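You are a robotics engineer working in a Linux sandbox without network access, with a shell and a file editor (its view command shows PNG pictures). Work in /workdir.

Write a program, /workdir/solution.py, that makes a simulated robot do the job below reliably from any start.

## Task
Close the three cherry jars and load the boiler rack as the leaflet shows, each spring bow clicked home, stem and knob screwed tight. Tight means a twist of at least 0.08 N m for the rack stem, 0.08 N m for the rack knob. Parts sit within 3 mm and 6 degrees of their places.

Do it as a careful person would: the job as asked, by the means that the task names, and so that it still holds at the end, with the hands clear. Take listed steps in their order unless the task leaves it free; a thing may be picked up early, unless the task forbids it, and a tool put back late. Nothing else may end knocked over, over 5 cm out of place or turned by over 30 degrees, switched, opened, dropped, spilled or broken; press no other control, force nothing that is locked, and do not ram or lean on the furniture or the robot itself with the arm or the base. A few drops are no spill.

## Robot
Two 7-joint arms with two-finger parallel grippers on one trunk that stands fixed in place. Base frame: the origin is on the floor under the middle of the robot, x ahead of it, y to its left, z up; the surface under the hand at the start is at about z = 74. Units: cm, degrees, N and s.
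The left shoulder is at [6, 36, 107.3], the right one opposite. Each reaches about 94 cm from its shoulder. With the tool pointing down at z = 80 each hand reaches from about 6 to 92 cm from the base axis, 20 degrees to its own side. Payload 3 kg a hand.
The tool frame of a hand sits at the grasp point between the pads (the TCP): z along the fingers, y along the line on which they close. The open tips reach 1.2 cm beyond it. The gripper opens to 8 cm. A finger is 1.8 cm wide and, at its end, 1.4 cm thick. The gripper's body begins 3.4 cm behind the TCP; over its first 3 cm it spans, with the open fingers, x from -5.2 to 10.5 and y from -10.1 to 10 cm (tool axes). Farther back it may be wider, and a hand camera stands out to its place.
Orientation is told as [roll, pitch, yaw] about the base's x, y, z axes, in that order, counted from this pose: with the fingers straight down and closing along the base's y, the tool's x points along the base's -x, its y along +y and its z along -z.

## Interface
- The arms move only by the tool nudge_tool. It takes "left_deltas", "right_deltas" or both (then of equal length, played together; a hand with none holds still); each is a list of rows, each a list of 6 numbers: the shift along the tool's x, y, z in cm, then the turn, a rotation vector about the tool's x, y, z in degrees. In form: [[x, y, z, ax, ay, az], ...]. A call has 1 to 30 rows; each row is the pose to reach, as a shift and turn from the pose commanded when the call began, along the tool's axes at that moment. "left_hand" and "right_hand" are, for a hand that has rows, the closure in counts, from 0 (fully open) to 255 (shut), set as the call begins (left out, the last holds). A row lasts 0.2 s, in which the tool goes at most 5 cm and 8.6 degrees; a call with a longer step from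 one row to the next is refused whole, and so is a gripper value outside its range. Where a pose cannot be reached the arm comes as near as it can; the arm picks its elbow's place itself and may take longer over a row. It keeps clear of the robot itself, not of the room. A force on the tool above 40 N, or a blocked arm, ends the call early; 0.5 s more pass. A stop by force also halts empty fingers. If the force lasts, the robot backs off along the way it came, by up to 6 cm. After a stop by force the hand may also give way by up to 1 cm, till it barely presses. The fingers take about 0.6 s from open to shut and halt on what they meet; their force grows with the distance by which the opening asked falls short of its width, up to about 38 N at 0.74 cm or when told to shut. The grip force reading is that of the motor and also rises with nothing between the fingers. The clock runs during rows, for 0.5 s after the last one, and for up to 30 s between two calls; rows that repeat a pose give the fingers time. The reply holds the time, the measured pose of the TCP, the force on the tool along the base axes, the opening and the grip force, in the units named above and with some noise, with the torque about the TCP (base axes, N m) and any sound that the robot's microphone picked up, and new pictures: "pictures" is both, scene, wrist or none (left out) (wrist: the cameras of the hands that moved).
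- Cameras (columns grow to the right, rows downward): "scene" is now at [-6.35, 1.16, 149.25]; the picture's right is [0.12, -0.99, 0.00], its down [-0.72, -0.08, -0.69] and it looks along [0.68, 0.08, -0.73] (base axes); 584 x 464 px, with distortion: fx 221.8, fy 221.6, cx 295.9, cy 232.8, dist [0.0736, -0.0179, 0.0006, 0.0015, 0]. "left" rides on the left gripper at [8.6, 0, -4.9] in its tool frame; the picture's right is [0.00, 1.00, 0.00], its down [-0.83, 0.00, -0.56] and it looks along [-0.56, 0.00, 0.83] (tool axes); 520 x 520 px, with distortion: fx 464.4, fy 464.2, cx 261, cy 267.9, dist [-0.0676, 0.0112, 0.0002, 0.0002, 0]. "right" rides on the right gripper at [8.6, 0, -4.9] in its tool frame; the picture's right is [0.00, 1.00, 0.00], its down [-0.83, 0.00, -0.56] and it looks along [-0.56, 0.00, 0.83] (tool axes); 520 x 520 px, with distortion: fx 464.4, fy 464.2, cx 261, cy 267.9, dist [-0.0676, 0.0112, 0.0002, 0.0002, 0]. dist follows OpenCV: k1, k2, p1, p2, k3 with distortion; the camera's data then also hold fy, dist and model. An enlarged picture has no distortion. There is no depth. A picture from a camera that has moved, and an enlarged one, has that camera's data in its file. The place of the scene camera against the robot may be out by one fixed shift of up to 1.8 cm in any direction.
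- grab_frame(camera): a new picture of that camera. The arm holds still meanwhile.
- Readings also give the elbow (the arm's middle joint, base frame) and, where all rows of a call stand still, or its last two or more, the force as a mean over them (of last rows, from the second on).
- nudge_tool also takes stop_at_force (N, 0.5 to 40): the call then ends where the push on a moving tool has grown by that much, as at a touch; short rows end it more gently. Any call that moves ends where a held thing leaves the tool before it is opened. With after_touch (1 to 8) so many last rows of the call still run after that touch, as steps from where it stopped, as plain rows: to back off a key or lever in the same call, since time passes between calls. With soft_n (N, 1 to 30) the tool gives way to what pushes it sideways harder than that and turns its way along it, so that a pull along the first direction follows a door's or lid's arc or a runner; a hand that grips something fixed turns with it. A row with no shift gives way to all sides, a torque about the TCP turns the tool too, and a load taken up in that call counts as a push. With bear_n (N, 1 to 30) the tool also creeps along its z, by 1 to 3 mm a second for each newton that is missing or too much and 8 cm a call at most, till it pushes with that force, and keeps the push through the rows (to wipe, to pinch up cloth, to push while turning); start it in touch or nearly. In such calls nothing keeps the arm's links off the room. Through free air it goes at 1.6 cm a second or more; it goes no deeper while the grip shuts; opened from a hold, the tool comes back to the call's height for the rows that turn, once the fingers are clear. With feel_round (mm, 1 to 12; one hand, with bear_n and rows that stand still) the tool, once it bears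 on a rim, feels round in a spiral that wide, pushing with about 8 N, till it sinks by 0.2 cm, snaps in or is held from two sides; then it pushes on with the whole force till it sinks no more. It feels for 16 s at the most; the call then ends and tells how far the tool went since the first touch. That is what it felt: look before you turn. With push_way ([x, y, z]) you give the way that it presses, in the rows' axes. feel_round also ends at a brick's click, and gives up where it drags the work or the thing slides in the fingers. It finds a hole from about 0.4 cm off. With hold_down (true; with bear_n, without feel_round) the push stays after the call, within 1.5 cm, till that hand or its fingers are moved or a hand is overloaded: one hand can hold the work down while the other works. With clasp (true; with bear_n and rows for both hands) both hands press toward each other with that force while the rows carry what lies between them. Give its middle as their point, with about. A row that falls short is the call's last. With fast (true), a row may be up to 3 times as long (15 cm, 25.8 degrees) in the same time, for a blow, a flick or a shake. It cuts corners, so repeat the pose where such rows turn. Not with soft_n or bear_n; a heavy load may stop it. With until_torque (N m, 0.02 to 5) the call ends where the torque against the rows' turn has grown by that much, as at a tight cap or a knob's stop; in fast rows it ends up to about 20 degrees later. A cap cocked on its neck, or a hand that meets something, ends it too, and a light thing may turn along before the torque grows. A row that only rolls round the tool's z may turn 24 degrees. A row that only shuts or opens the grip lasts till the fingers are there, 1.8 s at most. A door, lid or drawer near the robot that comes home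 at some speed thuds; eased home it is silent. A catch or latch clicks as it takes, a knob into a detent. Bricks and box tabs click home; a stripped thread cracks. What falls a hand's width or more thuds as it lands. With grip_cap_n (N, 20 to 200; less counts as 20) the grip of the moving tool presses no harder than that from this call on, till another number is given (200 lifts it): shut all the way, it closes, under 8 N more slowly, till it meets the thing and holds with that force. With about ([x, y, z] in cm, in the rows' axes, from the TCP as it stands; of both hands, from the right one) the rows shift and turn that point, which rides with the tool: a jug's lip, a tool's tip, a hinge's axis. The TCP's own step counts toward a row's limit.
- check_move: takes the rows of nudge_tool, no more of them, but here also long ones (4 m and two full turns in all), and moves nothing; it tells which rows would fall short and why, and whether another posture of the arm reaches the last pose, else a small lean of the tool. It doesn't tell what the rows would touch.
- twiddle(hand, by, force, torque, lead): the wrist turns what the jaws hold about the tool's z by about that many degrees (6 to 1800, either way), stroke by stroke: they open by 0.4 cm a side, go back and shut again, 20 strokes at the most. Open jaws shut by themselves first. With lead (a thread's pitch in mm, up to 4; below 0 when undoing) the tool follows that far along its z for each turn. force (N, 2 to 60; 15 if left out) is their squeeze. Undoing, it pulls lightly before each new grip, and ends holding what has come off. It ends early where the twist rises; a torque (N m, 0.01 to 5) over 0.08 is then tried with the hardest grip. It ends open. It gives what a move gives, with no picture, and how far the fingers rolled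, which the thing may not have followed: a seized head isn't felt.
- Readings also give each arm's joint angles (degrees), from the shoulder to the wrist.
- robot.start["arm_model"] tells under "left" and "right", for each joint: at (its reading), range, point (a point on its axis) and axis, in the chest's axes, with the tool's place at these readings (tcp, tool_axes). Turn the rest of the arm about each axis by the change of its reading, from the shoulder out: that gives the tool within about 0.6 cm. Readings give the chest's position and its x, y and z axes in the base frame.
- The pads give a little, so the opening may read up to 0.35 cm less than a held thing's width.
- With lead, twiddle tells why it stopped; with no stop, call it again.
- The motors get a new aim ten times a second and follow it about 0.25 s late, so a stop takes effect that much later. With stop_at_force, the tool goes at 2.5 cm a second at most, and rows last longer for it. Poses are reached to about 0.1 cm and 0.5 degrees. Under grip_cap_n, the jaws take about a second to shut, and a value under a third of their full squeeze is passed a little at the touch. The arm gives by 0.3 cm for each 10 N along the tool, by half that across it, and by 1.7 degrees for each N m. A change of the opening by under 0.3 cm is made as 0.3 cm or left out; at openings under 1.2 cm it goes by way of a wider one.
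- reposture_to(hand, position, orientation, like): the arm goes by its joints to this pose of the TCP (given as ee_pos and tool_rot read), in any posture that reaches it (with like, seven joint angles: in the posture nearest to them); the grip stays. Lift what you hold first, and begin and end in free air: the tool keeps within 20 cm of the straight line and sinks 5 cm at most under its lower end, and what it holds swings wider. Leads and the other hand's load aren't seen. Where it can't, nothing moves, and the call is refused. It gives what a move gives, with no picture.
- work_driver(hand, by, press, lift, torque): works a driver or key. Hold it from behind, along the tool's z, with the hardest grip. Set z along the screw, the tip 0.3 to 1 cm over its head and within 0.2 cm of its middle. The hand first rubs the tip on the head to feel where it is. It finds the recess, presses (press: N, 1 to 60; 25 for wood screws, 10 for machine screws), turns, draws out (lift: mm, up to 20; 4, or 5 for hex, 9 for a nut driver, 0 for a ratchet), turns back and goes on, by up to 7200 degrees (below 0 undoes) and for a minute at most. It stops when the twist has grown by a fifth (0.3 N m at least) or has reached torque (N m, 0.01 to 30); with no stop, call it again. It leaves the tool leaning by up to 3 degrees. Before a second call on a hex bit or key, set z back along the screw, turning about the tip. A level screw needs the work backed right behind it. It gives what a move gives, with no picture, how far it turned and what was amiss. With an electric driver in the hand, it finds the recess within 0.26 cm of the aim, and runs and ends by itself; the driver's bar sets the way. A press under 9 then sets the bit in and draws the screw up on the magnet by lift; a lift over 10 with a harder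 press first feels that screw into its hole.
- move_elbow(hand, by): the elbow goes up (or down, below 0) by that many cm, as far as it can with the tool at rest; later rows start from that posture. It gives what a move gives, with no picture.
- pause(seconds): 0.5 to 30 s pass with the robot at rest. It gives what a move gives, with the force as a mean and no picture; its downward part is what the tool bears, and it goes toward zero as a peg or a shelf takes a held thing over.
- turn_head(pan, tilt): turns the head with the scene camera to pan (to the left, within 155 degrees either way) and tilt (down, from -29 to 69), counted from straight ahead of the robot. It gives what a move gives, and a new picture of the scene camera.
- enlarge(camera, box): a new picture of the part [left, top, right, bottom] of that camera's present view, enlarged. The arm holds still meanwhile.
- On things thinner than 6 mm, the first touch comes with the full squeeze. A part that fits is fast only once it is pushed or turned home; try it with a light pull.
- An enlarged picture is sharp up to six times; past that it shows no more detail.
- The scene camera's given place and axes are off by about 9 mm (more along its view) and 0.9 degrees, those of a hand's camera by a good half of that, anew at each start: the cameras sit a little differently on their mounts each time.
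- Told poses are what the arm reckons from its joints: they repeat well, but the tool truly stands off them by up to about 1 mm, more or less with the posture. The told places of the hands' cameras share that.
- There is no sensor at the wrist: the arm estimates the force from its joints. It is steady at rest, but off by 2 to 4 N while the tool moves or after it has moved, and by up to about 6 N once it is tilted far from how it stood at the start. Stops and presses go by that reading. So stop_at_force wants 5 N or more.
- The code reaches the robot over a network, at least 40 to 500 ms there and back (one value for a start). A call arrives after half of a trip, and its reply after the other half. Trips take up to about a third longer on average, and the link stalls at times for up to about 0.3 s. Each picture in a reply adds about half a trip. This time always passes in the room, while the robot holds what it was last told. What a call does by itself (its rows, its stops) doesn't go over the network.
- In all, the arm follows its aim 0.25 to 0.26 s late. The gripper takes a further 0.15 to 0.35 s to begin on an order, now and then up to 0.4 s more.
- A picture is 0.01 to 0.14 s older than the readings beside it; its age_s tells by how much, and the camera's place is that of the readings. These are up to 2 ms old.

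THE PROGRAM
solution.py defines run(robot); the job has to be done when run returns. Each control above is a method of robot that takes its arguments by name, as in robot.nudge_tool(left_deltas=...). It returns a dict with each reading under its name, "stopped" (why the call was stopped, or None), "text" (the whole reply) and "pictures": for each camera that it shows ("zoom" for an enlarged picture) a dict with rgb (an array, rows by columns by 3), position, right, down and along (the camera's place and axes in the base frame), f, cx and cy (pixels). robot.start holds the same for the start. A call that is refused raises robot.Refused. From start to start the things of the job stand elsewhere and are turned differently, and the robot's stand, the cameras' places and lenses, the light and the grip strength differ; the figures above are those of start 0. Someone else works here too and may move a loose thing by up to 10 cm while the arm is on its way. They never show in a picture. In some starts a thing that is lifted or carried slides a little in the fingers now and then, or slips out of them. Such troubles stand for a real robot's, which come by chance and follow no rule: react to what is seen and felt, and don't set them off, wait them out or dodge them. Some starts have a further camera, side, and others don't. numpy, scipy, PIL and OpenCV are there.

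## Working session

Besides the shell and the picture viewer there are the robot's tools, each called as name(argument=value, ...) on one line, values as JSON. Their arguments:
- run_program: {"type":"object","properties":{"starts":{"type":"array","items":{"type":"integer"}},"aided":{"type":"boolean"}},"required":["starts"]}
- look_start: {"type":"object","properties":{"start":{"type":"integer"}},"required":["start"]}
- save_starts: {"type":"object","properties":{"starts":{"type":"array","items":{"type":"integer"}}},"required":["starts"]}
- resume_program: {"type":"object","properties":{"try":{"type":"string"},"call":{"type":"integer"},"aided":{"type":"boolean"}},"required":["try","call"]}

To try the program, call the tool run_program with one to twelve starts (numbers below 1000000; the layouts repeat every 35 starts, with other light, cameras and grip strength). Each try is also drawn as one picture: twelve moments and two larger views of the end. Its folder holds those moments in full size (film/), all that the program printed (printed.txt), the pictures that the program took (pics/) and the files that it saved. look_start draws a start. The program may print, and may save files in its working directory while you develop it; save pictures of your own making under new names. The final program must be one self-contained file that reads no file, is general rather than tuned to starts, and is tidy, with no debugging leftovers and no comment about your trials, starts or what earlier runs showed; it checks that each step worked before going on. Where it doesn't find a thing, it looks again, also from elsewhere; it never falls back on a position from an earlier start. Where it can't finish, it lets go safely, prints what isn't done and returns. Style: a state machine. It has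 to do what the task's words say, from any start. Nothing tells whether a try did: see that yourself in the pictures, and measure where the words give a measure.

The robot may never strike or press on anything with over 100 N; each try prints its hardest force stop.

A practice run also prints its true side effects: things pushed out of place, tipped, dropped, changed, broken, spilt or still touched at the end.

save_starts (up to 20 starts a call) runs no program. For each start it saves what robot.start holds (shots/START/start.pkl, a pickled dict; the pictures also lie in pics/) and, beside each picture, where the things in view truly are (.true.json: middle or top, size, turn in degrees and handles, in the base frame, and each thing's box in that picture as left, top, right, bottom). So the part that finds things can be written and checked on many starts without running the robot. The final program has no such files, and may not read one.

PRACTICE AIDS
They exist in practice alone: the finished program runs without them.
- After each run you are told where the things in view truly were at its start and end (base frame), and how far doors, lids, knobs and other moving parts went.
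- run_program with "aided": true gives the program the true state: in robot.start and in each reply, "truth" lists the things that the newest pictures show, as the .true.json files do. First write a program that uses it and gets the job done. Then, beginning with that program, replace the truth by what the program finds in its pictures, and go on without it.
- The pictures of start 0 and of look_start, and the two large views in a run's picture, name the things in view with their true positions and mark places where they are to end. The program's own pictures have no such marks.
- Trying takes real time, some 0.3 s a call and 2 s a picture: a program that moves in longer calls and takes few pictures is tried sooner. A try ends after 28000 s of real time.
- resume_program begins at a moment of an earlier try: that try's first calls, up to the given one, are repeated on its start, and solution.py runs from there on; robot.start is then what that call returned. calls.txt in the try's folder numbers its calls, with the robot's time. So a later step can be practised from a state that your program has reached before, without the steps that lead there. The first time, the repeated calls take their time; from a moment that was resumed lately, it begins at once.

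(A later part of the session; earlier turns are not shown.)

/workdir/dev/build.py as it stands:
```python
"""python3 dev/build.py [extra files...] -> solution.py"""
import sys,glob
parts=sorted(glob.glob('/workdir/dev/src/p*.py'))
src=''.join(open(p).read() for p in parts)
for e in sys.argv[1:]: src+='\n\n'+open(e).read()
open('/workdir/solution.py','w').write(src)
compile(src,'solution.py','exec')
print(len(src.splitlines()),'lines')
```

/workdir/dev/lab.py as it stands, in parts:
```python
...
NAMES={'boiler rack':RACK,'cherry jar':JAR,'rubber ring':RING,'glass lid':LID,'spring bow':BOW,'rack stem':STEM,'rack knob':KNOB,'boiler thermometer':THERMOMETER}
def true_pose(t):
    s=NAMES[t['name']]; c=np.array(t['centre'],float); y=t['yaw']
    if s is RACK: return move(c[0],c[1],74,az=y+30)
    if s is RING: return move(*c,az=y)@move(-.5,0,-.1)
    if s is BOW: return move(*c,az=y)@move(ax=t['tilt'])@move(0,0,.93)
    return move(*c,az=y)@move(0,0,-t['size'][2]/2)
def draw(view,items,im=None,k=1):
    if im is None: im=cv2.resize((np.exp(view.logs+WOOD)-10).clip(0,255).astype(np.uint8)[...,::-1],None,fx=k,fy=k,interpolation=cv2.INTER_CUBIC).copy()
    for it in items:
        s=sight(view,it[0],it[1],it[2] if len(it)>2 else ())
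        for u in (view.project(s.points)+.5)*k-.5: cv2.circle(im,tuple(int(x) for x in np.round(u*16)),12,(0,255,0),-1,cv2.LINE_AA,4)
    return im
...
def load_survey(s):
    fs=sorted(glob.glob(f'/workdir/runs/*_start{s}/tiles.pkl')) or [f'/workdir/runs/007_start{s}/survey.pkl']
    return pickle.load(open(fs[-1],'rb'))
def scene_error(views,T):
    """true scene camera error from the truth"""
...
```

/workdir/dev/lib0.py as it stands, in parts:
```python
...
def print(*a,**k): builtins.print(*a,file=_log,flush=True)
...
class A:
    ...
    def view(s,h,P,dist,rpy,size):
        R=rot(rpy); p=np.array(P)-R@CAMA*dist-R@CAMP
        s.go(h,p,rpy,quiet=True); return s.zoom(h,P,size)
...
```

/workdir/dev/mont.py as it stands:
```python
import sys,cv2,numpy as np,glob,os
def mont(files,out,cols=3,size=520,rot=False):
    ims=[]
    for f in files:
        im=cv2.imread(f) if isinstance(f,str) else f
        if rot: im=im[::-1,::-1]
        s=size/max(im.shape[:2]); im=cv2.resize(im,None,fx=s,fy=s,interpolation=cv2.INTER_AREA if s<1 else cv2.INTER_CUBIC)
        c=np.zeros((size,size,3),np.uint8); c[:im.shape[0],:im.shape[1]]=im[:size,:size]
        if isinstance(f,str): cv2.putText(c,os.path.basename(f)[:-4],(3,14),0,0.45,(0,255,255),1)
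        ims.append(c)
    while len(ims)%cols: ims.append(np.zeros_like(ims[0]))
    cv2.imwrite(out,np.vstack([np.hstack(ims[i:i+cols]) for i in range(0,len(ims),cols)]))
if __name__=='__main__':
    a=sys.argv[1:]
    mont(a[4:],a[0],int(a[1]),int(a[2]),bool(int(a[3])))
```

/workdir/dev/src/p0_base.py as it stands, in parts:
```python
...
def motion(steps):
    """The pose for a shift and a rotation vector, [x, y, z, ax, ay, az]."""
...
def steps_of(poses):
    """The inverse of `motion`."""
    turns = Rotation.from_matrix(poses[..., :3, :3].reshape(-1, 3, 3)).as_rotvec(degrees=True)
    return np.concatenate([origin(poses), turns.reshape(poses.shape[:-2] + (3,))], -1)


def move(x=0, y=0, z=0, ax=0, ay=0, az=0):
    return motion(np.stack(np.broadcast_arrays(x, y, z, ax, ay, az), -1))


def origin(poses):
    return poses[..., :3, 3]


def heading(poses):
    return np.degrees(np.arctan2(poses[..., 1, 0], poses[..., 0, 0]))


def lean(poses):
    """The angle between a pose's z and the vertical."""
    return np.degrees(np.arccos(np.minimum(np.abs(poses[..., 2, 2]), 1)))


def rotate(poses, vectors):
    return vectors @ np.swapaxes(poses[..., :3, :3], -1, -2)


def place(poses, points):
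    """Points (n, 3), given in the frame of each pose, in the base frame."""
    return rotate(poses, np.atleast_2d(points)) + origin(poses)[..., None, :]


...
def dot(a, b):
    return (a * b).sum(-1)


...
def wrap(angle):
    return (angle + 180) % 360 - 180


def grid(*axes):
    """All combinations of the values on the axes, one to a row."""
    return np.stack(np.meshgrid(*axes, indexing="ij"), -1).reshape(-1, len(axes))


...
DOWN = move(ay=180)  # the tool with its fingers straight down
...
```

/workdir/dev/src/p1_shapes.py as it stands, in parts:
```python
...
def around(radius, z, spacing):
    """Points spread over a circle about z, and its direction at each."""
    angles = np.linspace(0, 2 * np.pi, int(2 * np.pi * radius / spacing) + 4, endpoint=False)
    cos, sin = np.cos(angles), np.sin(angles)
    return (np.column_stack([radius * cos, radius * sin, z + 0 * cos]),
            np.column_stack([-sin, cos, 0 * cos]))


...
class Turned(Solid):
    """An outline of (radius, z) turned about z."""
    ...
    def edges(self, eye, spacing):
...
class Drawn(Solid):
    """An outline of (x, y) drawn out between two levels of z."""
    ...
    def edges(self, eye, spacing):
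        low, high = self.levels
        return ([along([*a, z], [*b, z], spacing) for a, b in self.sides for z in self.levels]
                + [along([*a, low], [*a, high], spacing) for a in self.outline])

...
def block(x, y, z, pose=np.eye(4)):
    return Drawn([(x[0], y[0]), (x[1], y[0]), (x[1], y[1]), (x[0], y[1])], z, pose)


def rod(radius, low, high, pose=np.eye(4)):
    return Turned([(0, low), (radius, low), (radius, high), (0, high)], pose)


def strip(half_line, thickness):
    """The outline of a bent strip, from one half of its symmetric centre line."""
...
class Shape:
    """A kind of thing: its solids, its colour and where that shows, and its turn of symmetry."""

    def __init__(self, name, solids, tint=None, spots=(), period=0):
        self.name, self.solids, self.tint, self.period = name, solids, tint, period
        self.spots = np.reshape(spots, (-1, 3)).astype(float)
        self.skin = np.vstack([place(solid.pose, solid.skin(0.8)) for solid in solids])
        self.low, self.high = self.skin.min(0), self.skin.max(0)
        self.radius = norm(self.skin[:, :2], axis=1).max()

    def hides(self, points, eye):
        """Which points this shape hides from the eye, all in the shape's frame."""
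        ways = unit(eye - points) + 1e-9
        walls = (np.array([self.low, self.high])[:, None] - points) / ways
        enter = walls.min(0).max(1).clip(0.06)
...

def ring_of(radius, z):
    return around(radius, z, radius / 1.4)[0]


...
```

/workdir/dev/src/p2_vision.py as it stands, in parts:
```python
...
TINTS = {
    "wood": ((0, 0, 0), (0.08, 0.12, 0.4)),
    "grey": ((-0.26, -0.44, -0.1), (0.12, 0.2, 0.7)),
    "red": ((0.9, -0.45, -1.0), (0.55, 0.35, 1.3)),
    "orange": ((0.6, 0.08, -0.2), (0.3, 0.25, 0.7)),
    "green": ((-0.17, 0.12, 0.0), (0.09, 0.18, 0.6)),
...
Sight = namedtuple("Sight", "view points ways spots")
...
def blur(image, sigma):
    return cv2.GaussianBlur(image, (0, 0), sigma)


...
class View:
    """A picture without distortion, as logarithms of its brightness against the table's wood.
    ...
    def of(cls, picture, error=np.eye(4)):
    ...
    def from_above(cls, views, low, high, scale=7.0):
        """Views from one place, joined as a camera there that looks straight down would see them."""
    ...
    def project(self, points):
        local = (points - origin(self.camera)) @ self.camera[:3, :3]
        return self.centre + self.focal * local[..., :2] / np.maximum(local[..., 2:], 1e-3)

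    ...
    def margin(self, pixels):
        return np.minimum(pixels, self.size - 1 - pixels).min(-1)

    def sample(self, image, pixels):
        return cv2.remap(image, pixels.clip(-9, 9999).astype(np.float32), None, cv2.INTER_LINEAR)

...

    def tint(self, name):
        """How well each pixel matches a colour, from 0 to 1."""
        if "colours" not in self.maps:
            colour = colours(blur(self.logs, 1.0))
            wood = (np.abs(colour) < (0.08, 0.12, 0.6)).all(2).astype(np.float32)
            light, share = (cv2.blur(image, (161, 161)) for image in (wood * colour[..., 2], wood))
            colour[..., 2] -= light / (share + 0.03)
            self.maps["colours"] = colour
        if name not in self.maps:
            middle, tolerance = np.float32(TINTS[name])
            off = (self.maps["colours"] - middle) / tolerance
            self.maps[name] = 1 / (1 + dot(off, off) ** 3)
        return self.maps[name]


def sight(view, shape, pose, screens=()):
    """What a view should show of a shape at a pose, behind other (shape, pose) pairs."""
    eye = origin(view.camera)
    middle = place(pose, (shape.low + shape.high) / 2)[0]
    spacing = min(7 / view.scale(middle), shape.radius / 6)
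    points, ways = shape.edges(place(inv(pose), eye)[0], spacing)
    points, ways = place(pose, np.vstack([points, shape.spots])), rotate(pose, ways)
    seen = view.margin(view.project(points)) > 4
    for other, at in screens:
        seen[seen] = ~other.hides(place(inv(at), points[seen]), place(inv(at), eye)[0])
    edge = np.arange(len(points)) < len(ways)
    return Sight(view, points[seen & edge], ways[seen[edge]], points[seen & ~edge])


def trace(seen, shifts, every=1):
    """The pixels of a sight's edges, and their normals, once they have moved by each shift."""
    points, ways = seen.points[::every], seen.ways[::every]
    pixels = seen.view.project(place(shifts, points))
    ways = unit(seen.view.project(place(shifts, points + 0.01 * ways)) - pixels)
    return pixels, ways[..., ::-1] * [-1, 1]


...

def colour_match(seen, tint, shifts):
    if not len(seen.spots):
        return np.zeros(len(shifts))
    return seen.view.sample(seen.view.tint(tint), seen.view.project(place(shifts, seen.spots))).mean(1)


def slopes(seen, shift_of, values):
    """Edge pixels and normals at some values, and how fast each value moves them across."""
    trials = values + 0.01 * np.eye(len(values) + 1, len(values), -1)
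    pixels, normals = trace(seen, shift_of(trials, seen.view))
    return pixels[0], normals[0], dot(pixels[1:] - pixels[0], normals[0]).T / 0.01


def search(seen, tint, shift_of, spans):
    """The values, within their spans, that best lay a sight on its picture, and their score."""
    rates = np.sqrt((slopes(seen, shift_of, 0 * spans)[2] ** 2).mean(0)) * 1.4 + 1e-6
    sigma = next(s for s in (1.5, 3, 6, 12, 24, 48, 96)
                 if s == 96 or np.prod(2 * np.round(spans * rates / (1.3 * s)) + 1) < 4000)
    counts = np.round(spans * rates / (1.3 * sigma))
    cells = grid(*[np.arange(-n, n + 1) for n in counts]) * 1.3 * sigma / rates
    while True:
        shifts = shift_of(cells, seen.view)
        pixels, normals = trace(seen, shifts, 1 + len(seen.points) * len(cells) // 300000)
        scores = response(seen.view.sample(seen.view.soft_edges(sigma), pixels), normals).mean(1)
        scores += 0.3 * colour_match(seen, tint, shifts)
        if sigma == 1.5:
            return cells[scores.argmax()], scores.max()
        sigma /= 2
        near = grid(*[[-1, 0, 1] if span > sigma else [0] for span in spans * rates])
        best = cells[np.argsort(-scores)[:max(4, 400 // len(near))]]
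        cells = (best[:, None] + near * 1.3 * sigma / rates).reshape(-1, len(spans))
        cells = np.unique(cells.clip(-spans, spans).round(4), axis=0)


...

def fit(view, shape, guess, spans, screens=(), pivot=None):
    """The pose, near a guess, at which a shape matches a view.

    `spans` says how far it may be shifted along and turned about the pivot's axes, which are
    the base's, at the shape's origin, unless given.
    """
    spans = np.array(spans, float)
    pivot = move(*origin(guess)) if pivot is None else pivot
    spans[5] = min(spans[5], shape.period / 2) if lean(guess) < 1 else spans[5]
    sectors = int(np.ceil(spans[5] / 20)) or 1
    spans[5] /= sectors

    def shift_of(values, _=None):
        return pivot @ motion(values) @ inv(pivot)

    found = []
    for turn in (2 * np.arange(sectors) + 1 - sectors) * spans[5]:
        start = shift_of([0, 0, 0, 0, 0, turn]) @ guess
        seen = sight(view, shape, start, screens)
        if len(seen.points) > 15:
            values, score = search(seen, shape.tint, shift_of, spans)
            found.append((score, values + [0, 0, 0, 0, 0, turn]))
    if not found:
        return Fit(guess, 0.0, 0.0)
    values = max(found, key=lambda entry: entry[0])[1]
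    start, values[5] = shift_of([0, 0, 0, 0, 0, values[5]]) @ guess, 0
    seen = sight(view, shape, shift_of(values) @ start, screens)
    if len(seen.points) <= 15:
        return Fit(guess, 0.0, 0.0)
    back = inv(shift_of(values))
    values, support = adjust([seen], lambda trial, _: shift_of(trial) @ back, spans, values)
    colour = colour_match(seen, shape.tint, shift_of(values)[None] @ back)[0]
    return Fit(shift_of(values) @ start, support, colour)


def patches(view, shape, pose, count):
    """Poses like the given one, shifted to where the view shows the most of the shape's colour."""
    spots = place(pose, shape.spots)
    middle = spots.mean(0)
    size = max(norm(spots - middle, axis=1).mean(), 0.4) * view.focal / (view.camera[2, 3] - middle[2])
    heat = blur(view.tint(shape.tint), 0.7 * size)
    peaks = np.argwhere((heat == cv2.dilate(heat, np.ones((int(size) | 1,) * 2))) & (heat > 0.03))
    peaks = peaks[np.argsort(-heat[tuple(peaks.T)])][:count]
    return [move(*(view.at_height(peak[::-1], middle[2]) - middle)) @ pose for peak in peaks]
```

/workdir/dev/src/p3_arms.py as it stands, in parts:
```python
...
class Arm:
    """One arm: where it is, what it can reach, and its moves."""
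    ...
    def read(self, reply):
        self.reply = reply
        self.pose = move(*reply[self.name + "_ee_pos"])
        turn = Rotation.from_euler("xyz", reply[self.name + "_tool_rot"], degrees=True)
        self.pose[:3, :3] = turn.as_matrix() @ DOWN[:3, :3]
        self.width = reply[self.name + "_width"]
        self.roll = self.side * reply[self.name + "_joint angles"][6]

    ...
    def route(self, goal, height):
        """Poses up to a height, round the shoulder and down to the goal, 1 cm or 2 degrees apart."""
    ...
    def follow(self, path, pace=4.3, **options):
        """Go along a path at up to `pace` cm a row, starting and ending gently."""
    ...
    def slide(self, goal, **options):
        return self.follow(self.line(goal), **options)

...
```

View /tmp/a.png

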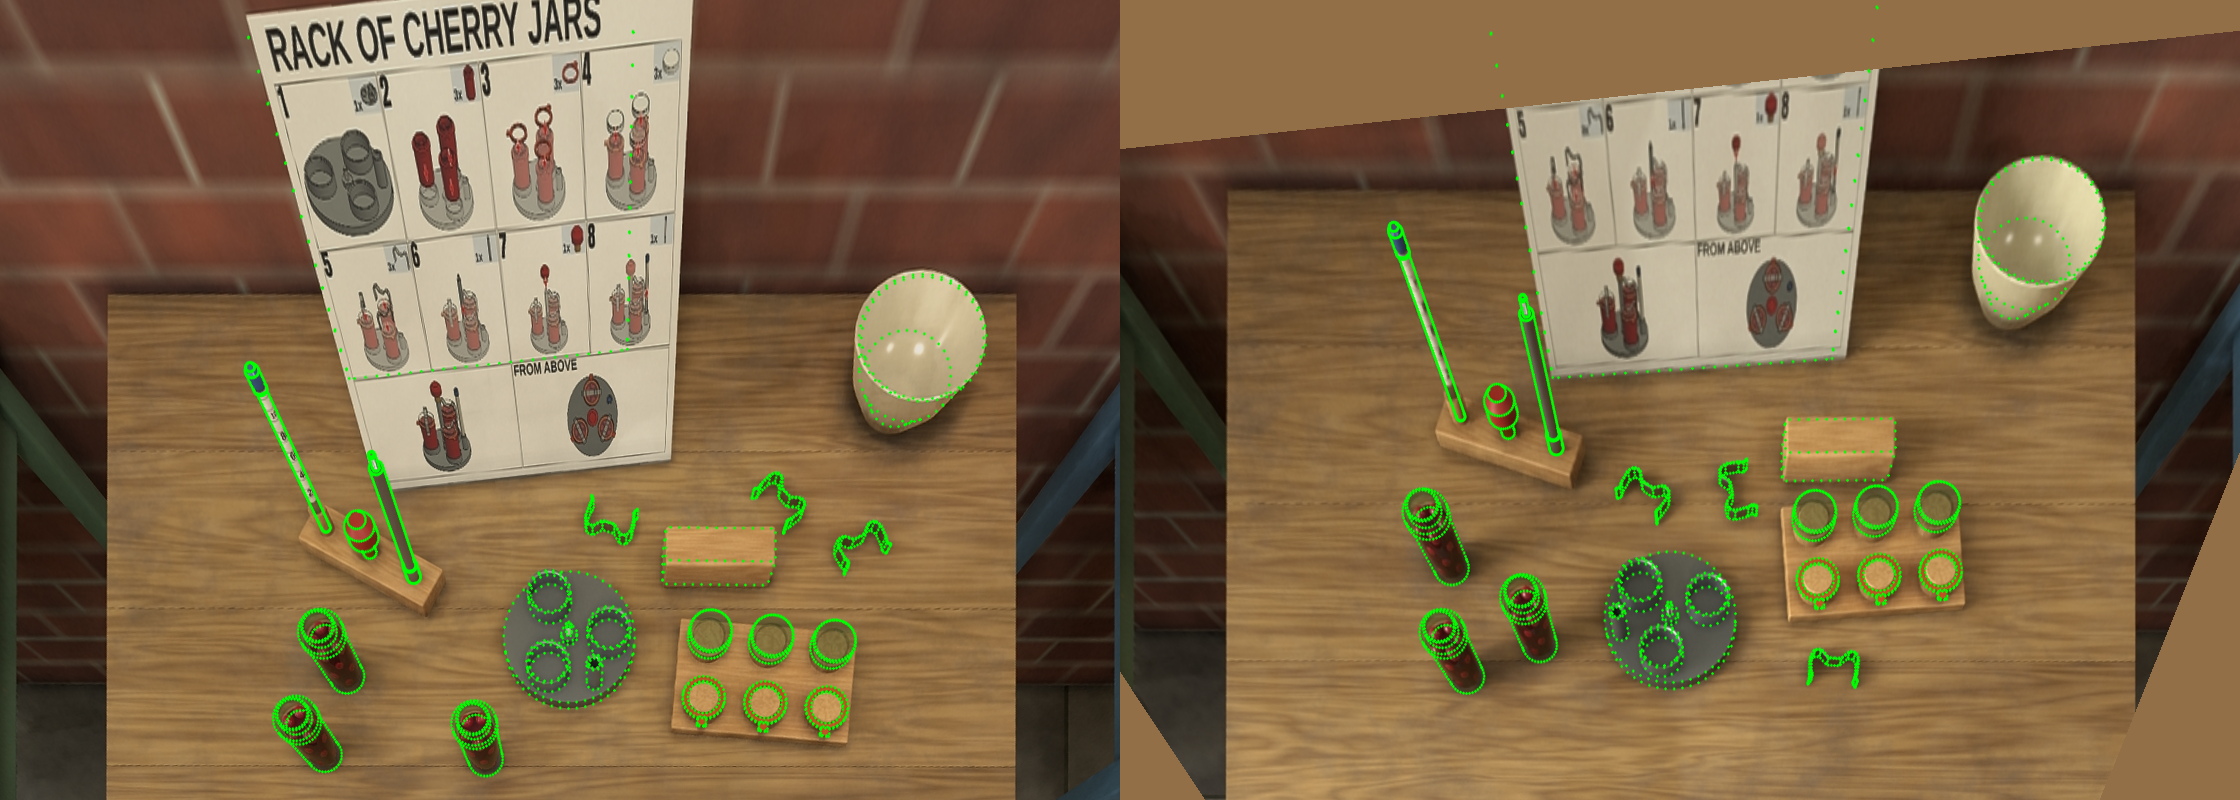

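```bash
cd /workdir; python3 - <<'E'
p='dev/src/p1_shapes.py'; s=open(p).read()
s=s.replace('''    """A kind of thing: its solids, its colour and where that shows, and its turn of symmetry."""

    def __init__(self, name, solids, tint=None, spots=(), period=0):
        self.name, self.solids, self.tint, self.period = name, solids, tint, period
        self.spots = np.reshape(spots, (-1, 3)).astype(float)
''','''    """A kind of thing: its solids, its turn of symmetry, and points where it shows each colour."""

    def __init__(self, name, solids, period=0, **spots):
        self.name, self.solids, self.period, self.spots = name, solids, period, spots
''')
a=s.index('def ring_of(')
s=s[:a]+'''def circles(*rings):
    """Nine points on each circle, given as (radius, z)."""
    return np.vstack([around(radius, z, radius * 1.2)[0] for radius, z in rings])


# The rack's x points to the thermometer's socket; a collar's x points outward.
COLLARS = move(az=[60, 180, -60]) @ move(5.55, 0, 1.2)
SOCKET = move(7.3, 0, 1.2)
RACK = Shape("rack", [
    rod(9.2, 0, 1.2), rod(1.1, 1.2, 1.8),
    Turned([(0, 1.8), (0.4, 1.8), (0.4, 3.1), (0.3, 3.2), (0, 3.2)]),
    Turned([(1.05, 0), (1.05, 3.5), (0.81, 3.5), (0.67, 3.3), (0.67, 0)], SOCKET),
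    *[Turned([(2.95, 0), (2.95, 1.6), (2.7, 1.6), (2.55, 1.35), (2.55, 0)], collar)
      for collar in COLLARS]],
    period=360, grey=circles((8.3, 1.2), (4, 1.2)))
JAR = Shape("jar", [
    Turned([(0, 0), (2.45, 0), (2.65, 6.7), (2.9, 6.7), (2.9, 7.4), (2.1, 7.4), (2.1, 8.2),
            (1.9, 8.2), (1.9, 6.2), (0, 6.2)])],
    red=circles((1.5, 5.5), (1.5, 3.5)))
RING = Shape("ring", [
    Turned([(2.2, 0), (2.9, 0), (2.9, 0.2), (2.2, 0.2)]), block((2.7, 3.9), (-0.6, 0.6), (0, 0.2))],
    period=360, orange=np.vstack([circles((2.55, 0.2)), grid([3.2, 3.6], [-0.3, 0.3], [0.2])]))
LID = Shape("lid", [
    Turned([(2.9, 0), (2.9, 1.05), (2.75, 1.2), (0, 1.2), (0, 0.9), (2.2, 0.9), (2.2, 0)])],
    green=circles((0.8, 0.6), (2, 0.6)))
# A bow's origin is the middle of the flat that presses on the lid; its feet point down.
BOW_LINE = np.array([(0.89, 0), (2.0, 1.11), (2.9, 1.0), (3.34, 0.11), (3.25, -1.75),
                     (3.02, -2.45), (3.39, -2.97)])
BOW = Shape("bow", [Drawn(strip(BOW_LINE, 0.12), (-0.6, 0.6), move(ax=90))], period=180,
            dark=np.array([(side * x, 0, z) for x, z in BOW_LINE[:6] for side in (-1, 1)]),
            wood=np.vstack([grid([-5, 5], [0], [-2, 1]), grid([-1, 1], [0], [-2.5, 2.8])]))
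STEM = Shape("stem", [
    Turned([(0, 0), (0.95, 0), (0.95, 1.6), (0.8, 1.6), (0.8, 12.9), (0.4, 12.9), (0.4, 14.1),
            (0.3, 14.2), (0, 14.2)])],
    dull=grid([0], [0], np.arange(0.5, 13)))
KNOB = Shape("knob", [
    Turned([(0, 0), (0.9, 0), (0.9, 1.6), (2, 2.0), (2, 3.4), (1.2, 4.2), (0, 4.2)])],
    red=circles((1.3, 3.2)))
THERMOMETER = Shape("thermometer", [
    Turned([(0, 0), (0.6, 0), (0.6, 14.6), (0.75, 14.6), (0.75, 16.1), (0.5, 16.4), (0, 16.4)])],
    blue=grid([0], [0], [15.2, 15.6, 16]), white=grid([0], [0], np.arange(4.0, 14)))

# Fixtures, with the places of the parts on them.
RING_STANDS = move(4.45, [-8.5, 0, 8.5], 2.4)
LID_STANDS = move(-4.45, [-8.5, 0, 8.5], 2.4)
TRAY = Shape("tray", [
    block((-7.8, 7.8), (-12.5, 12.5), (0, 1.0)),
    *[Turned([(0, -1.4), (2.45, -1.4), (2.45, 0), (2.1, 0), (2.1, 0.4), (0, 0.4)], stand)
      for stand in (*RING_STANDS, *LID_STANDS)]], period=360)
PEGS = move([-7, 0, 7], 0, 2)
HOLDER = Shape("holder", [
    block((-10, 10), (-3, 3), (0, 2)), rod(0.3, 0, 1.2, PEGS[0]), rod(0.3, 0, 1.2, PEGS[1]),
    Turned([(1.1, 0), (1.1, 2.5), (0.7, 2.5), (0.7, 0)], PEGS[2])], period=360)
STAND = Shape("bow stand", [block((-7.5, 7.5), (-2.25, 2.25), (0, 3.4))], period=180,
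              pale=grid(np.arange(-6.5, 7, 2.6), [-1.3, 1.3], [3.4]))
LEAFLET = Shape("leaflet", [block((0, 0.3), (-21, 21), (0, 29), move(ay=18))], period=360,
                white=place(move(ay=18), grid([0], np.linspace(-19, 19, 12), [1, 4])),
                wood=grid([-2], np.linspace(-19, 19, 12), [0]))
BOWL = Shape("bowl", [Turned([(0, 0), (3.6, 0), (6.5, 3), (8.3, 6.6), (0, 6.6)])],
             white=circles((3, 6.6), (7, 6.6)))
'''
open(p,'w').write(s)

p='dev/src/p2_vision.py'; s=open(p).read()
a=s.index('def sight('); b=s.index('def trace(')
s=s[:a]+'''def sight(view, shape, pose, screens=()):
    """What a view should show of a shape at a pose, behind other (shape, pose) pairs."""
    eye = origin(view.camera)

    def shown(points):
        seen = view.margin(view.project(points)) > 4
        for other, at in screens:
            seen[seen] = ~other.hides(place(inv(at), points[seen]), place(inv(at), eye)[0])
        return seen

    scale = view.scale(place(pose, (shape.low + shape.high) / 2)[0])
    points, ways = shape.edges(place(inv(pose), eye)[0], min(7 / scale, shape.radius / 6))
    points, ways = place(pose, points), rotate(pose, ways)
    spots = {tint: place(pose, at)[shown(place(pose, at))] for tint, at in shape.spots.items()}
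    seen = shown(points)
    return Sight(view, points[seen], ways[seen], spots)


'''+s[b:]
a=s.index('def colour_match('); b=s.index('def slopes(')
s=s[:a]+'''def colour_match(view, spots, shifts, sigma=1):
    """How well the view shows the colours of the spots, once they have moved by each shift."""
    match = np.ones(len(shifts))
    for tint, points in spots.items():
        if len(points):
            match *= view.sample(view.tint(tint, sigma), view.project(place(shifts, points))).mean(1)
    return match


'''+s[b:]
s=s.replace('def search(seen, tint, shift_of, spans):','def search(seen, shift_of, spans):')
s=s.replace('''        scores += 0.3 * colour_match(seen, tint, shifts)
''','''        if spans[:3].max() >= 1:
            scores += 0.3 * colour_match(seen.view, seen.spots, shifts, sigma / 1.5)
''')
s=s.replace('search(seen, shape.tint, shift_of, spans)','search(seen, shift_of, spans)')
s=s.replace('colour_match(seen, shape.tint, shift_of(values)[None] @ back)[0]','colour_match(view, seen.spots, shift_of(values)[None] @ back)[0]')
s=s.replace('''    def tint(self, name):
        """How well each pixel matches a colour, from 0 to 1."""''','''    def tint(self, name, sigma):
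        """How well each pixel matches a colour, from 0 to 1, spread over `sigma` pixels."""''')
s=s.replace('''        if name not in self.maps:
            middle, tolerance = np.float32(TINTS[name])
            off = (self.maps["colours"] - middle) / tolerance
            self.maps[name] = 1 / (1 + dot(off, off) ** 3)
        return self.maps[name]
''','''        if (name, sigma) not in self.maps:
            middle, tolerance = np.float32(TINTS[name])
            off = (self.maps["colours"] - middle) / tolerance
            self.maps[name, sigma] = blur(1 / (1 + dot(off, off) ** 3), sigma)
        return self.maps[name, sigma]
''')
s=s.replace('''    spans[5] = min(spans[5], shape.period / 2) if lean(guess) < 1 else spans[5]
''','''    spans[5] = min(spans[5], half_turn(shape, guess))
''')
s=s.replace('''def fit(view,''','''def half_turn(shape, pose):
    """How far a shape can turn about the vertical, either way, before it looks the same again."""
    return shape.period / 2 if lean(pose) < 30 else 180


def fit(view,''')
a=s.index('def patches(')
s=s[:a]+'''def find(view, shape, rest, low, high, screens=(), count=6):
    """Fits of a shape that rests as given anywhere between two corners, the likeliest first."""
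    cell = np.clip(np.ptp(np.vstack(list(shape.spots.values())), axis=0).max() / 9, 0.6, 1.5)
    axes = [np.arange(a, b + cell, cell) for a, b in zip(low, high)]
    places = move(*grid(*axes).T)
    sigma = round(0.5 * cell * view.scale(origin(places[len(places) // 2] @ rest)))
    turns = np.arange(-half_turn(shape, rest), half_turn(shape, rest) + 1, 15)
    spots = {tint: place(rest, points) for tint, points in shape.spots.items()}
    heat = np.array([np.hstack([colour_match(view, spots, some @ move(az=turn), max(sigma, 1))
                                for some in np.array_split(places, len(places) // 30000 + 1)])
                     for turn in turns])
    for other, at in screens:
        warm = heat.max(0) > 0.05
        middles = place(inv(at), origin(places[warm]) + place(rest, (shape.low + shape.high) / 2))
        heat[:, warm] *= ~other.hides(middles, place(inv(at), origin(view.camera))[0])
    best, fits = heat.max(0), []
    while len(fits) < count and best.max() > 0.05:
        index = best.argmax()
        best[norm(origin(places - places[index]), axis=1) < 3 * cell + 1] = 0
        guess = places[index] @ move(az=turns[heat[:, index].argmax()]) @ rest
        turn = 180 if shape in (RACK, RING) else 20
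        fits.append(fit(view, shape, guess, [1 + cell, 1 + cell, 0, 0, 0, turn], screens))
    return sorted(fits, key=lambda found: -found.support * found.colour ** 0.5)
'''
open(p,'w').write(s)
E
cat > /tmp/t1.py <<'E'
exec(open('/workdir/dev/lab.py').read())
for s in map(int,sys.argv[1:]):
    o=load_survey(s); views=[View.of(p) for p in o['tiles']]
    x,sup=scene_error(views,o['truth']); cam=views[0].camera; E=cam@inv(motion(x))@inv(cam)
    V=View.from_above(views,(20,-75),(150,85)); print('== start',s,x)
    screens=[]; items=[]
    for sh,rest,n in ((LEAFLET,move(z=74),1),(BOWL,move(z=74),1),(RACK,move(z=74),1),(THERMOMETER,move(z=76),1),(KNOB,move(z=76),1),(STEM,move(z=76),1),(JAR,move(z=74),3),(RING,move(z=76.4),3),(LID,move(z=76.4),3),(STAND,move(z=74),1),(BOW,move(z=74.6,ax=90),3)):
        t=time.time(); F=find(V,sh,rest,(24,-65),(112,72),screens,n+4)
        T=[true_pose(u) for u in o['truth'] if NAMES.get(u['name']) is sh]
        def err(f):
            if not T: return ''
            p=np.array(T); ray=origin(E@p)-origin(cam); q=origin(cam)+ray*((p[:,2,3]-cam[2,3])/ray[:,2])[:,None]
            d=norm(q-origin(f.pose),axis=1); i=d.argmin()
            return '*%.1f/%d'%(d[i],wrap(heading(f.pose)-heading(T[i])) if sh.period else 0) if d[i]<2 else ''
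        print('%-11s %.1fs'%(sh.name,time.time()-t),' '.join('%.2f,%.2f%s'%(f.support,f.colour,err(f)) for f in F))
        items+=[(sh,f.pose) for f in F[:n]]
        if sh in (LEAFLET,BOWL): screens.append((sh,F[0].pose))
    cv2.imwrite(f'/tmp/s{s}.png',np.ascontiguousarray(np.rot90(draw(V,items)))[150:850])
E
python3 /tmp/t1.py 0 4 12
```

```text
== start 0 [ 0.8  -0.6  -0.58  0.64  0.55  0.01]
leaflet     1.9s 0.36,0.62 0.31,0.74 0.30,0.67 0.30,0.58 0.45,0.14
bowl        0.1s 0.62,0.91 0.26,0.87 0.24,0.88 0.23,0.91 0.22,0.86
rack        5.9s 0.59,0.91*0.0/0 0.33,0.56 0.24,0.57 0.23,0.64 0.18,0.61
thermometer 0.5s 0.70,0.47*0.4/0 0.25,0.03
knob        0.4s 0.74,0.73*0.1/0 0.57,0.66 0.48,0.69 0.41,0.55 0.44,0.35
stem        0.6s 0.45,0.95 0.20,0.81 0.18,0.88 0.16,0.90 0.16,0.85
jar         0.4s 0.58,0.51*0.0/0 0.58,0.52*0.1/0 0.60,0.44*0.1/0 0.55,0.47*0.1/0 0.25,0.44 0.17,0.49 0.18,0.28
ring        3.4s 0.70,0.89*0.1/0 0.70,0.88*0.1/0 0.69,0.89*0.1/0 0.30,0.40 0.32,0.32 0.22,0.35 0.15,0.35
lid         0.5s 0.65,0.79*0.2/0 0.64,0.79*0.4/0 0.64,0.71*0.3/0 0.56,0.86*0.4/0 0.34,0.78*1.1/0 0.56,0.03 0.57,0.01
bow stand   0.7s 0.61,0.64 0.37,0.44 0.40,0.32 0.29,0.46 0.11,0.40
bow         1.5s 0.66,0.81*0.2/0 0.68,0.74*0.2/0 0.71,0.61*0.1/0 0.27,0.38 0.21,0.43 0.22,0.39 0.15,0.52
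== start 4 [-0.19 -0.81 -0.57  0.54 -0.62  0.56]
leaflet     2.2s 0.38,0.80 0.29,0.62 0.25,0.70 0.27,0.45 0.23,0.47
bowl        0.1s 0.67,0.90 0.37,0.76 0.32,0.88 0.34,0.80 0.20,0.73
rack        5.6s 0.65,0.94*0.1/0 0.38,0.55 0.38,0.53 0.25,0.68 0.22,0.67
thermometer 0.2s 0.74,0.41*0.4/0
knob        0.3s 0.76,0.68*0.1/0 0.60,0.54 0.57,0.43 0.48,0.45 0.55,0.21
stem        0.6s 0.38,0.76 0.34,0.83 0.25,0.82 0.16,0.94 0.13,0.92
jar         0.4s 0.59,0.54*0.0/0 0.58,0.54*0.1/0 0.56,0.50*0.0/0 0.53,0.47*0.1/0 0.53,0.42*0.4/0 0.38,0.47*1.1/0 0.23,0.32
ring        3.1s 0.79,0.92*0.1/0 0.78,0.91*0.1/0 0.77,0.90*0.1/0 0.40,0.37 0.38,0.39 0.32,0.41 0.31,0.30
lid         0.3s 0.78,0.84*0.1/0 0.77,0.69*0.1/0 0.73,0.74*0.0/0 0.72,0.74*0.1/0 0.40,0.85*0.9/0 0.42,0.12 0.37,0.13
bow stand   0.4s 0.69,0.76 0.43,0.70 0.38,0.53 0.45,0.33 0.26,0.33
bow         1.7s 0.72,0.74*0.1/0 0.60,0.67*0.1/0 0.55,0.61*0.2/0 0.37,0.41 0.25,0.34 0.19,0.50 0.25,0.28
== start 12 [ 0.68  0.37 -0.99 -0.13  0.57  0.29]
leaflet     2.1s 0.44,0.64 0.34,0.55 0.27,0.58 0.27,0.44 0.25,0.43
bowl        0.1s 0.27,0.87 0.29,0.76 0.25,0.89 0.24,0.80 0.23,0.82
rack        4.2s 0.75,0.93*0.0/0 0.39,0.64 0.40,0.56 0.36,0.59 0.30,0.73
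thermometer 0.2s 0.75,0.51*0.1/0
knob        0.3s 0.84,0.66*0.1/0 0.57,1.00 0.61,0.59 0.47,0.39 0.56,0.20
stem        0.5s 0.77,0.93*0.1/0 0.54,0.87*1.6/0 0.29,0.87 0.24,0.80 0.19,0.82
jar         0.4s 0.62,0.52*0.1/0 0.59,0.51*0.2/0 0.62,0.41*0.1/0 0.47,0.56*0.7/0 0.40,0.39 0.32,0.11 0.16,0.32
ring        3.7s 0.81,0.83*0.0/0 0.79,0.82*0.1/0 0.79,0.80*0.0/0 0.39,0.38 0.35,0.37 0.33,0.33 0.27,0.38
lid         0.4s 0.76,0.80*0.0/0 0.74,0.80*0.0/0 0.74,0.80*0.0/0 0.67,0.84*0.0/0 0.57,0.70*1.2/0 0.33,0.74*1.7/0 0.38,0.20
bow stand   0.6s 0.64,0.65 0.48,0.60 0.59,0.32 0.42,0.29 0.34,0.40
bow         1.5s 0.70,0.81*0.1/-1 0.66,0.68*0.3/0 0.42,0.36 0.32,0.41 0.28,0.32 0.25,0.36 0.24,0.35
```

```bash
cd /workdir; python3 -c "
import cv2,numpy as np
cv2.imwrite('/tmp/a.png',np.hstack([cv2.imread(f'/tmp/s{s}.png')[:,100:1050] for s in (4,12)]))"
```

```text
(no output)
```

View /tmp/a.png

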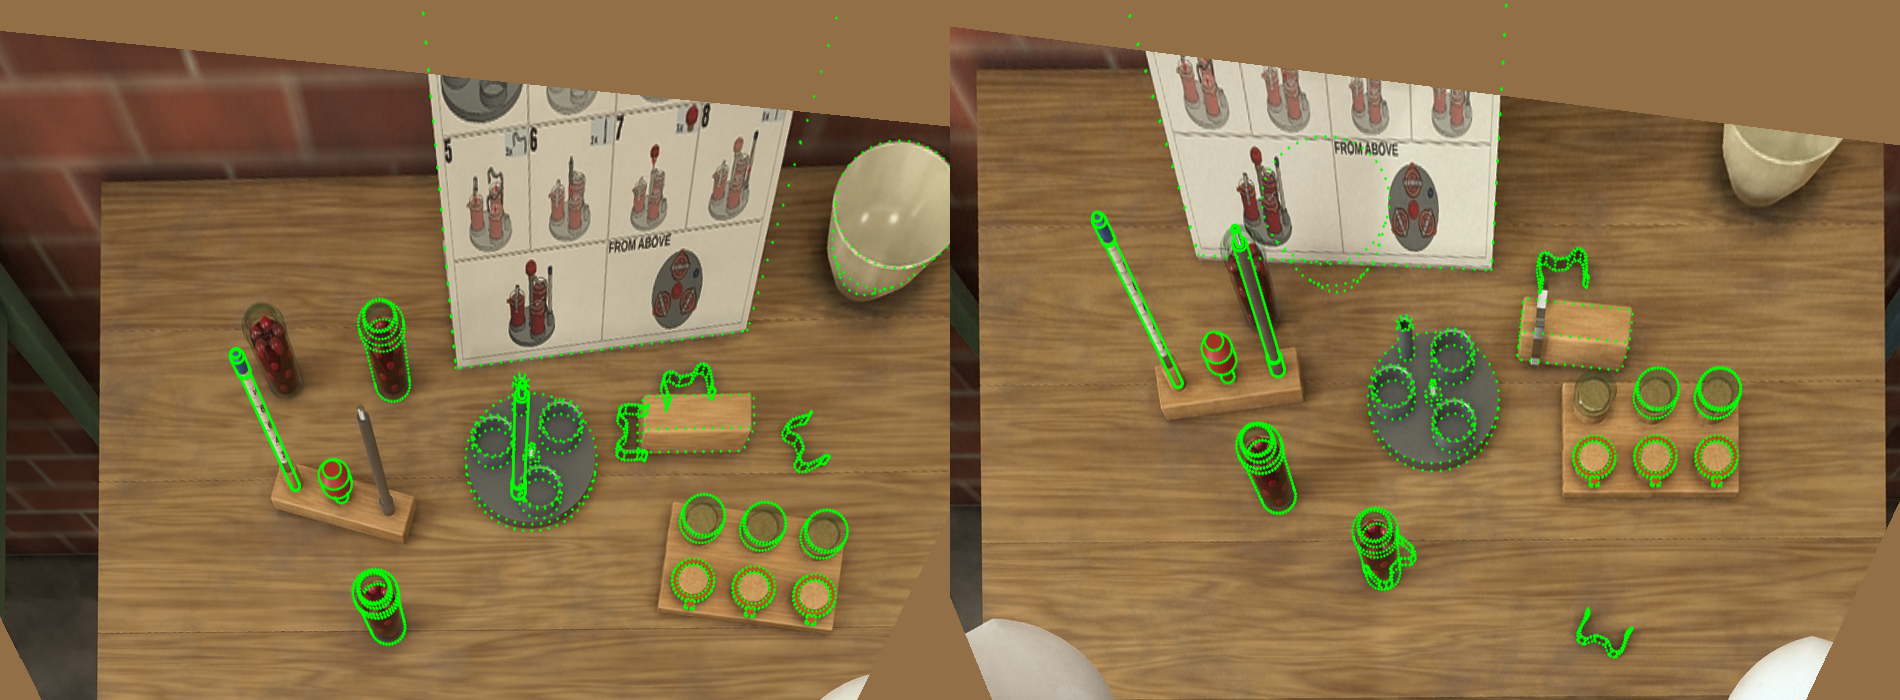

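```bash
cd /workdir; cat > dev/x_q.py <<'E'
import pickle,traceback
np.set_printoptions(precision=3,suppress=True,linewidth=170)
_log=open('log.txt','w')
def log(*a): print(*a,file=_log,flush=True)
def run(robot):
    try: run1(robot)
    except Exception: print(traceback.format_exc()[-900:])
def run1(robot):
    a=Arm(robot,'left')
    a.follow(a.route(move(50,20,100,az=33.3)@DOWN,104))
    for name,st in (('x',[.02,0,0,0,0,0]),('z',[0,0,.03,0,0,0]),('ay',[0,0,0,0,.1,0]),('xb',[-.05,0,0,0,0,0])):
        a.read(robot.nudge_tool(left_deltas=[[0]*6]*3)); p0=a.pose; out=[]
        for i in range(12):
            a.read(robot.nudge_tool(left_deltas=[st]*2)); out.append(steps_of(inv(p0)@a.pose))
        log(name); log(np.array(out).T)
    a.aim=a.pose
    rng=np.random.default_rng(0); E=[];E2=[]
    for i in range(14):
        g=move(50,20,100,az=33.3)@DOWN@motion(rng.normal(size=6)*[2,2,2,4,4,10])
        a.slide(g); E.append(steps_of(inv(g)@a.pose)); a.read(robot.pause(seconds=.5)); E2.append(steps_of(inv(g)@a.pose))
    log(np.array(E).T); log(np.array(E2).T)
    p=robot.enlarge(camera='left',box=[0,0,520,520])['pictures']['zoom']; log({k:v for k,v in p.items() if k!='rgb'},p['rgb'].shape)
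E
python3 dev/build.py dev/x_q.py
```

```text
750 lines
```

run_program(starts=[0], aided=true)

```text
start 0: the program ran to its end; ended at 89 s after 82 calls; force stops 0; side effects: none; picture: runs/022_start0/film.png
truly, at the start (base frame, cm): boiler rack middle [57.9, 3.7, 76.3], turned 179.0 degrees; cherry jar middle [42.1, 38.7, 78.1], turned -177.0 degrees; rubber ring middle [47.9, -14.9, 76.5], turned 175.0 degrees; glass lid middle [56.8, -15.7, 77.0], turned -95.0 degrees; cherry jar middle [41.5, 15.7, 78.1], turned -62.0 degrees; rubber ring middle [47.2, -23.4, 76.5], turned 175.0 degrees; glass lid middle [56.1, -24.1, 77.0], turned -95.0 degrees; cherry jar middle [53.3, 35.5, 78.1], turned -82.0 degrees; rubber ring middle [46.5, -31.9, 76.5], turned 175.0 degrees; glass lid middle [55.4, -32.6, 77.0], turned -95.0 degrees; boiler thermometer middle [72.4, 37.5, 84.2], turned -119.0 degrees; spring bow middle [71.2, -37.6, 74.6], turned 117.0 degrees; spring bow middle [74.9, -2.1, 74.6], turned -107.0 degrees; spring bow middle [77.6, -26.1, 74.6], turned 42.0 degrees; rack stem middle [65.6, 25.3, 83.1], turned -119.0 degrees; rack knob middle [69.0, 31.4, 78.1], turned -119.0 degrees
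truly, at the end (base frame, cm): boiler rack middle [57.9, 3.7, 76.3], turned 179.0 degrees; cherry jar middle [42.1, 38.7, 78.1], turned -177.0 degrees; rubber ring middle [47.9, -14.9, 76.5], turned 175.0 degrees; glass lid middle [56.8, -15.7, 77.0], turned -95.0 degrees; cherry jar middle [41.5, 15.7, 78.1], turned -62.0 degrees; rubber ring middle [47.2, -23.4, 76.5], turned 175.0 degrees; glass lid middle [56.1, -24.1, 77.0], turned -95.0 degrees; cherry jar middle [53.3, 35.5, 78.1], turned -82.0 degrees; rubber ring middle [46.5, -31.9, 76.5], turned 175.0 degrees; glass lid middle [55.4, -32.6, 77.0], turned -95.0 degrees; boiler thermometer middle [72.4, 37.5, 84.2], turned -119.0 degrees; spring bow middle [71.2, -37.6, 74.6], turned 117.0 degrees; spring bow middle [74.9, -2.1, 74.6], turned -107.0 degrees; spring bow middle [77.6, -26.1, 74.6], turned 42.0 degrees; rack stem middle [65.6, 25.3, 83.1], turned -119.0 degrees; rack knob middle [69.0, 31.4, 78.1], turned -119.0 degrees
```

```bash
cd /workdir; cat runs/022_start0/log.txt
```

```text
x
[[-0.    -0.008 -0.008  0.011  0.011  0.011  0.098  0.098  0.133  0.147  0.139  0.139]
 [ 0.    -0.005 -0.005  0.019  0.019  0.019  0.088  0.088  0.016  0.013  0.007  0.007]
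 [ 0.     0.     0.     0.01   0.01   0.01   0.03   0.02  -0.     0.019  0.01   0.01 ]
 [ 0.     0.     0.     0.     0.     0.     0.     0.     0.     0.     0.     0.   ]
 [-0.    -0.    -0.    -0.    -0.    -0.    -0.    -0.    -0.    -0.    -0.    -0.   ]
 [-0.    -0.    -0.    -0.    -0.    -0.    -0.    -0.    -0.    -0.    -0.    -0.   ]]
z
[[-0.008  0.014  0.014  0.034  0.039  0.039  0.029  0.029  0.029  0.029  0.038  0.038]
 [-0.005  0.033  0.033  0.022  0.014  0.014  0.03   0.03   0.03   0.03   0.036  0.036]
 [ 0.     0.05   0.05   0.17   0.16   0.16   0.28   0.27   0.27   0.27   0.39   0.38 ]
 [ 0.     0.     0.     0.     0.     0.     0.     0.     0.     0.     0.     0.   ]
 [-0.    -0.    -0.    -0.    -0.    -0.    -0.    -0.    -0.    -0.    -0.    -0.   ]
 [-0.    -0.    -0.    -0.    -0.    -0.    -0.    -0.    -0.    -0.    -0.    -0.   ]]
ay
[[-0.    -0.    -0.008 -0.008 -0.008 -0.014 -0.014 -0.028 -0.036 -0.028 -0.028 -0.028]
 [ 0.     0.    -0.005 -0.005 -0.005  0.003  0.003  0.006  0.     0.006  0.006  0.006]
 [-0.    -0.     0.     0.     0.     0.     0.     0.     0.     0.     0.     0.   ]
 [ 0.     0.    -0.2   -0.2   -0.2    0.2    0.2    0.     0.     0.     0.     0.   ]
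 [-0.    -0.     0.5    0.5    0.5    0.7    0.7    1.1    1.1    1.1    1.1    1.1  ]
 [-0.    -0.     0.001  0.001  0.001 -0.001 -0.001 -0.    -0.    -0.    -0.    -0.   ]]
xb
[[-0.005 -0.005 -0.111 -0.152 -0.249 -0.252 -0.347 -0.341 -0.485 -0.485 -0.477 -0.569]
 [ 0.008  0.008 -0.049  0.032  0.016  0.002 -0.036 -0.045 -0.008 -0.008 -0.002 -0.063]
 [-0.    -0.    -0.002 -0.022 -0.014 -0.024 -0.025 -0.035 -0.028 -0.038 -0.027 -0.019]
 [-0.    -0.    -0.    -0.    -0.    -0.    -0.    -0.    -0.    -0.    -0.    -0.   ]
 [-0.    -0.    -0.    -0.    -0.    -0.    -0.    -0.    -0.    -0.    -0.    -0.   ]
 [-0.    -0.    -0.    -0.    -0.    -0.    -0.    -0.    -0.    -0.    -0.    -0.   ]]
[[ 0.028 -0.001 -0.063 -0.007 -0.026 -0.019 -0.029  0.074 -0.023  0.021 -0.002  0.037  0.036 -0.046]
 [ 0.061  0.057  0.063  0.063  0.056  0.049  0.03   0.101  0.011  0.037  0.042  0.036  0.067  0.046]
 [-0.002  0.003  0.078 -0.029  0.052  0.016 -0.028 -0.031 -0.004 -0.003  0.033  0.05  -0.009  0.026]
 [ 0.044  0.273 -0.131 -0.094  0.021  0.209 -0.149  0.165  0.023 -0.078  0.118  0.08  -0.022 -0.023]
 [ 0.354  0.173  0.155  0.005  0.262  0.314  0.264  0.169  0.229  0.249  0.436  0.052 -0.003  0.138]
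 [-0.112 -0.008  0.016 -0.187 -0.043  0.118  0.078 -0.206  0.162 -0.269 -0.177  0.115  0.036  0.084]]
[[ 0.023 -0.017 -0.055 -0.015 -0.023 -0.006 -0.032  0.07  -0.023  0.028  0.011  0.024  0.031 -0.046]
 [ 0.07   0.045  0.069  0.059  0.07   0.045  0.039  0.111  0.01   0.043  0.04   0.039  0.054  0.032]
 [-0.002  0.022  0.068 -0.018  0.042  0.017 -0.029 -0.011  0.006 -0.014  0.033  0.06  -0.01   0.036]
 [ 0.044  0.269 -0.031 -0.094  0.023  0.109 -0.159  0.165  0.023 -0.078  0.218  0.08  -0.026 -0.023]
 [ 0.354  0.281  0.055  0.105  0.255  0.214  0.354  0.269  0.229  0.249  0.336  0.052  0.007  0.138]
 [-0.112 -0.099  0.01  -0.196  0.057  0.122 -0.03  -0.206  0.162 -0.269 -0.18   0.115 -0.064  0.084]]
{'position': array([ 41.59,  17.08, 104.26]), 'right': array([-0.695,  0.717,  0.043]), 'down': array([0.6  , 0.546, 0.585]), 'along': array([ 0.396,  0.433, -0.81 ]), 'f': 444.7, 'cx': 261.1, 'cy': 268.2, 'age_s': 0.027} (520, 520, 3)
```

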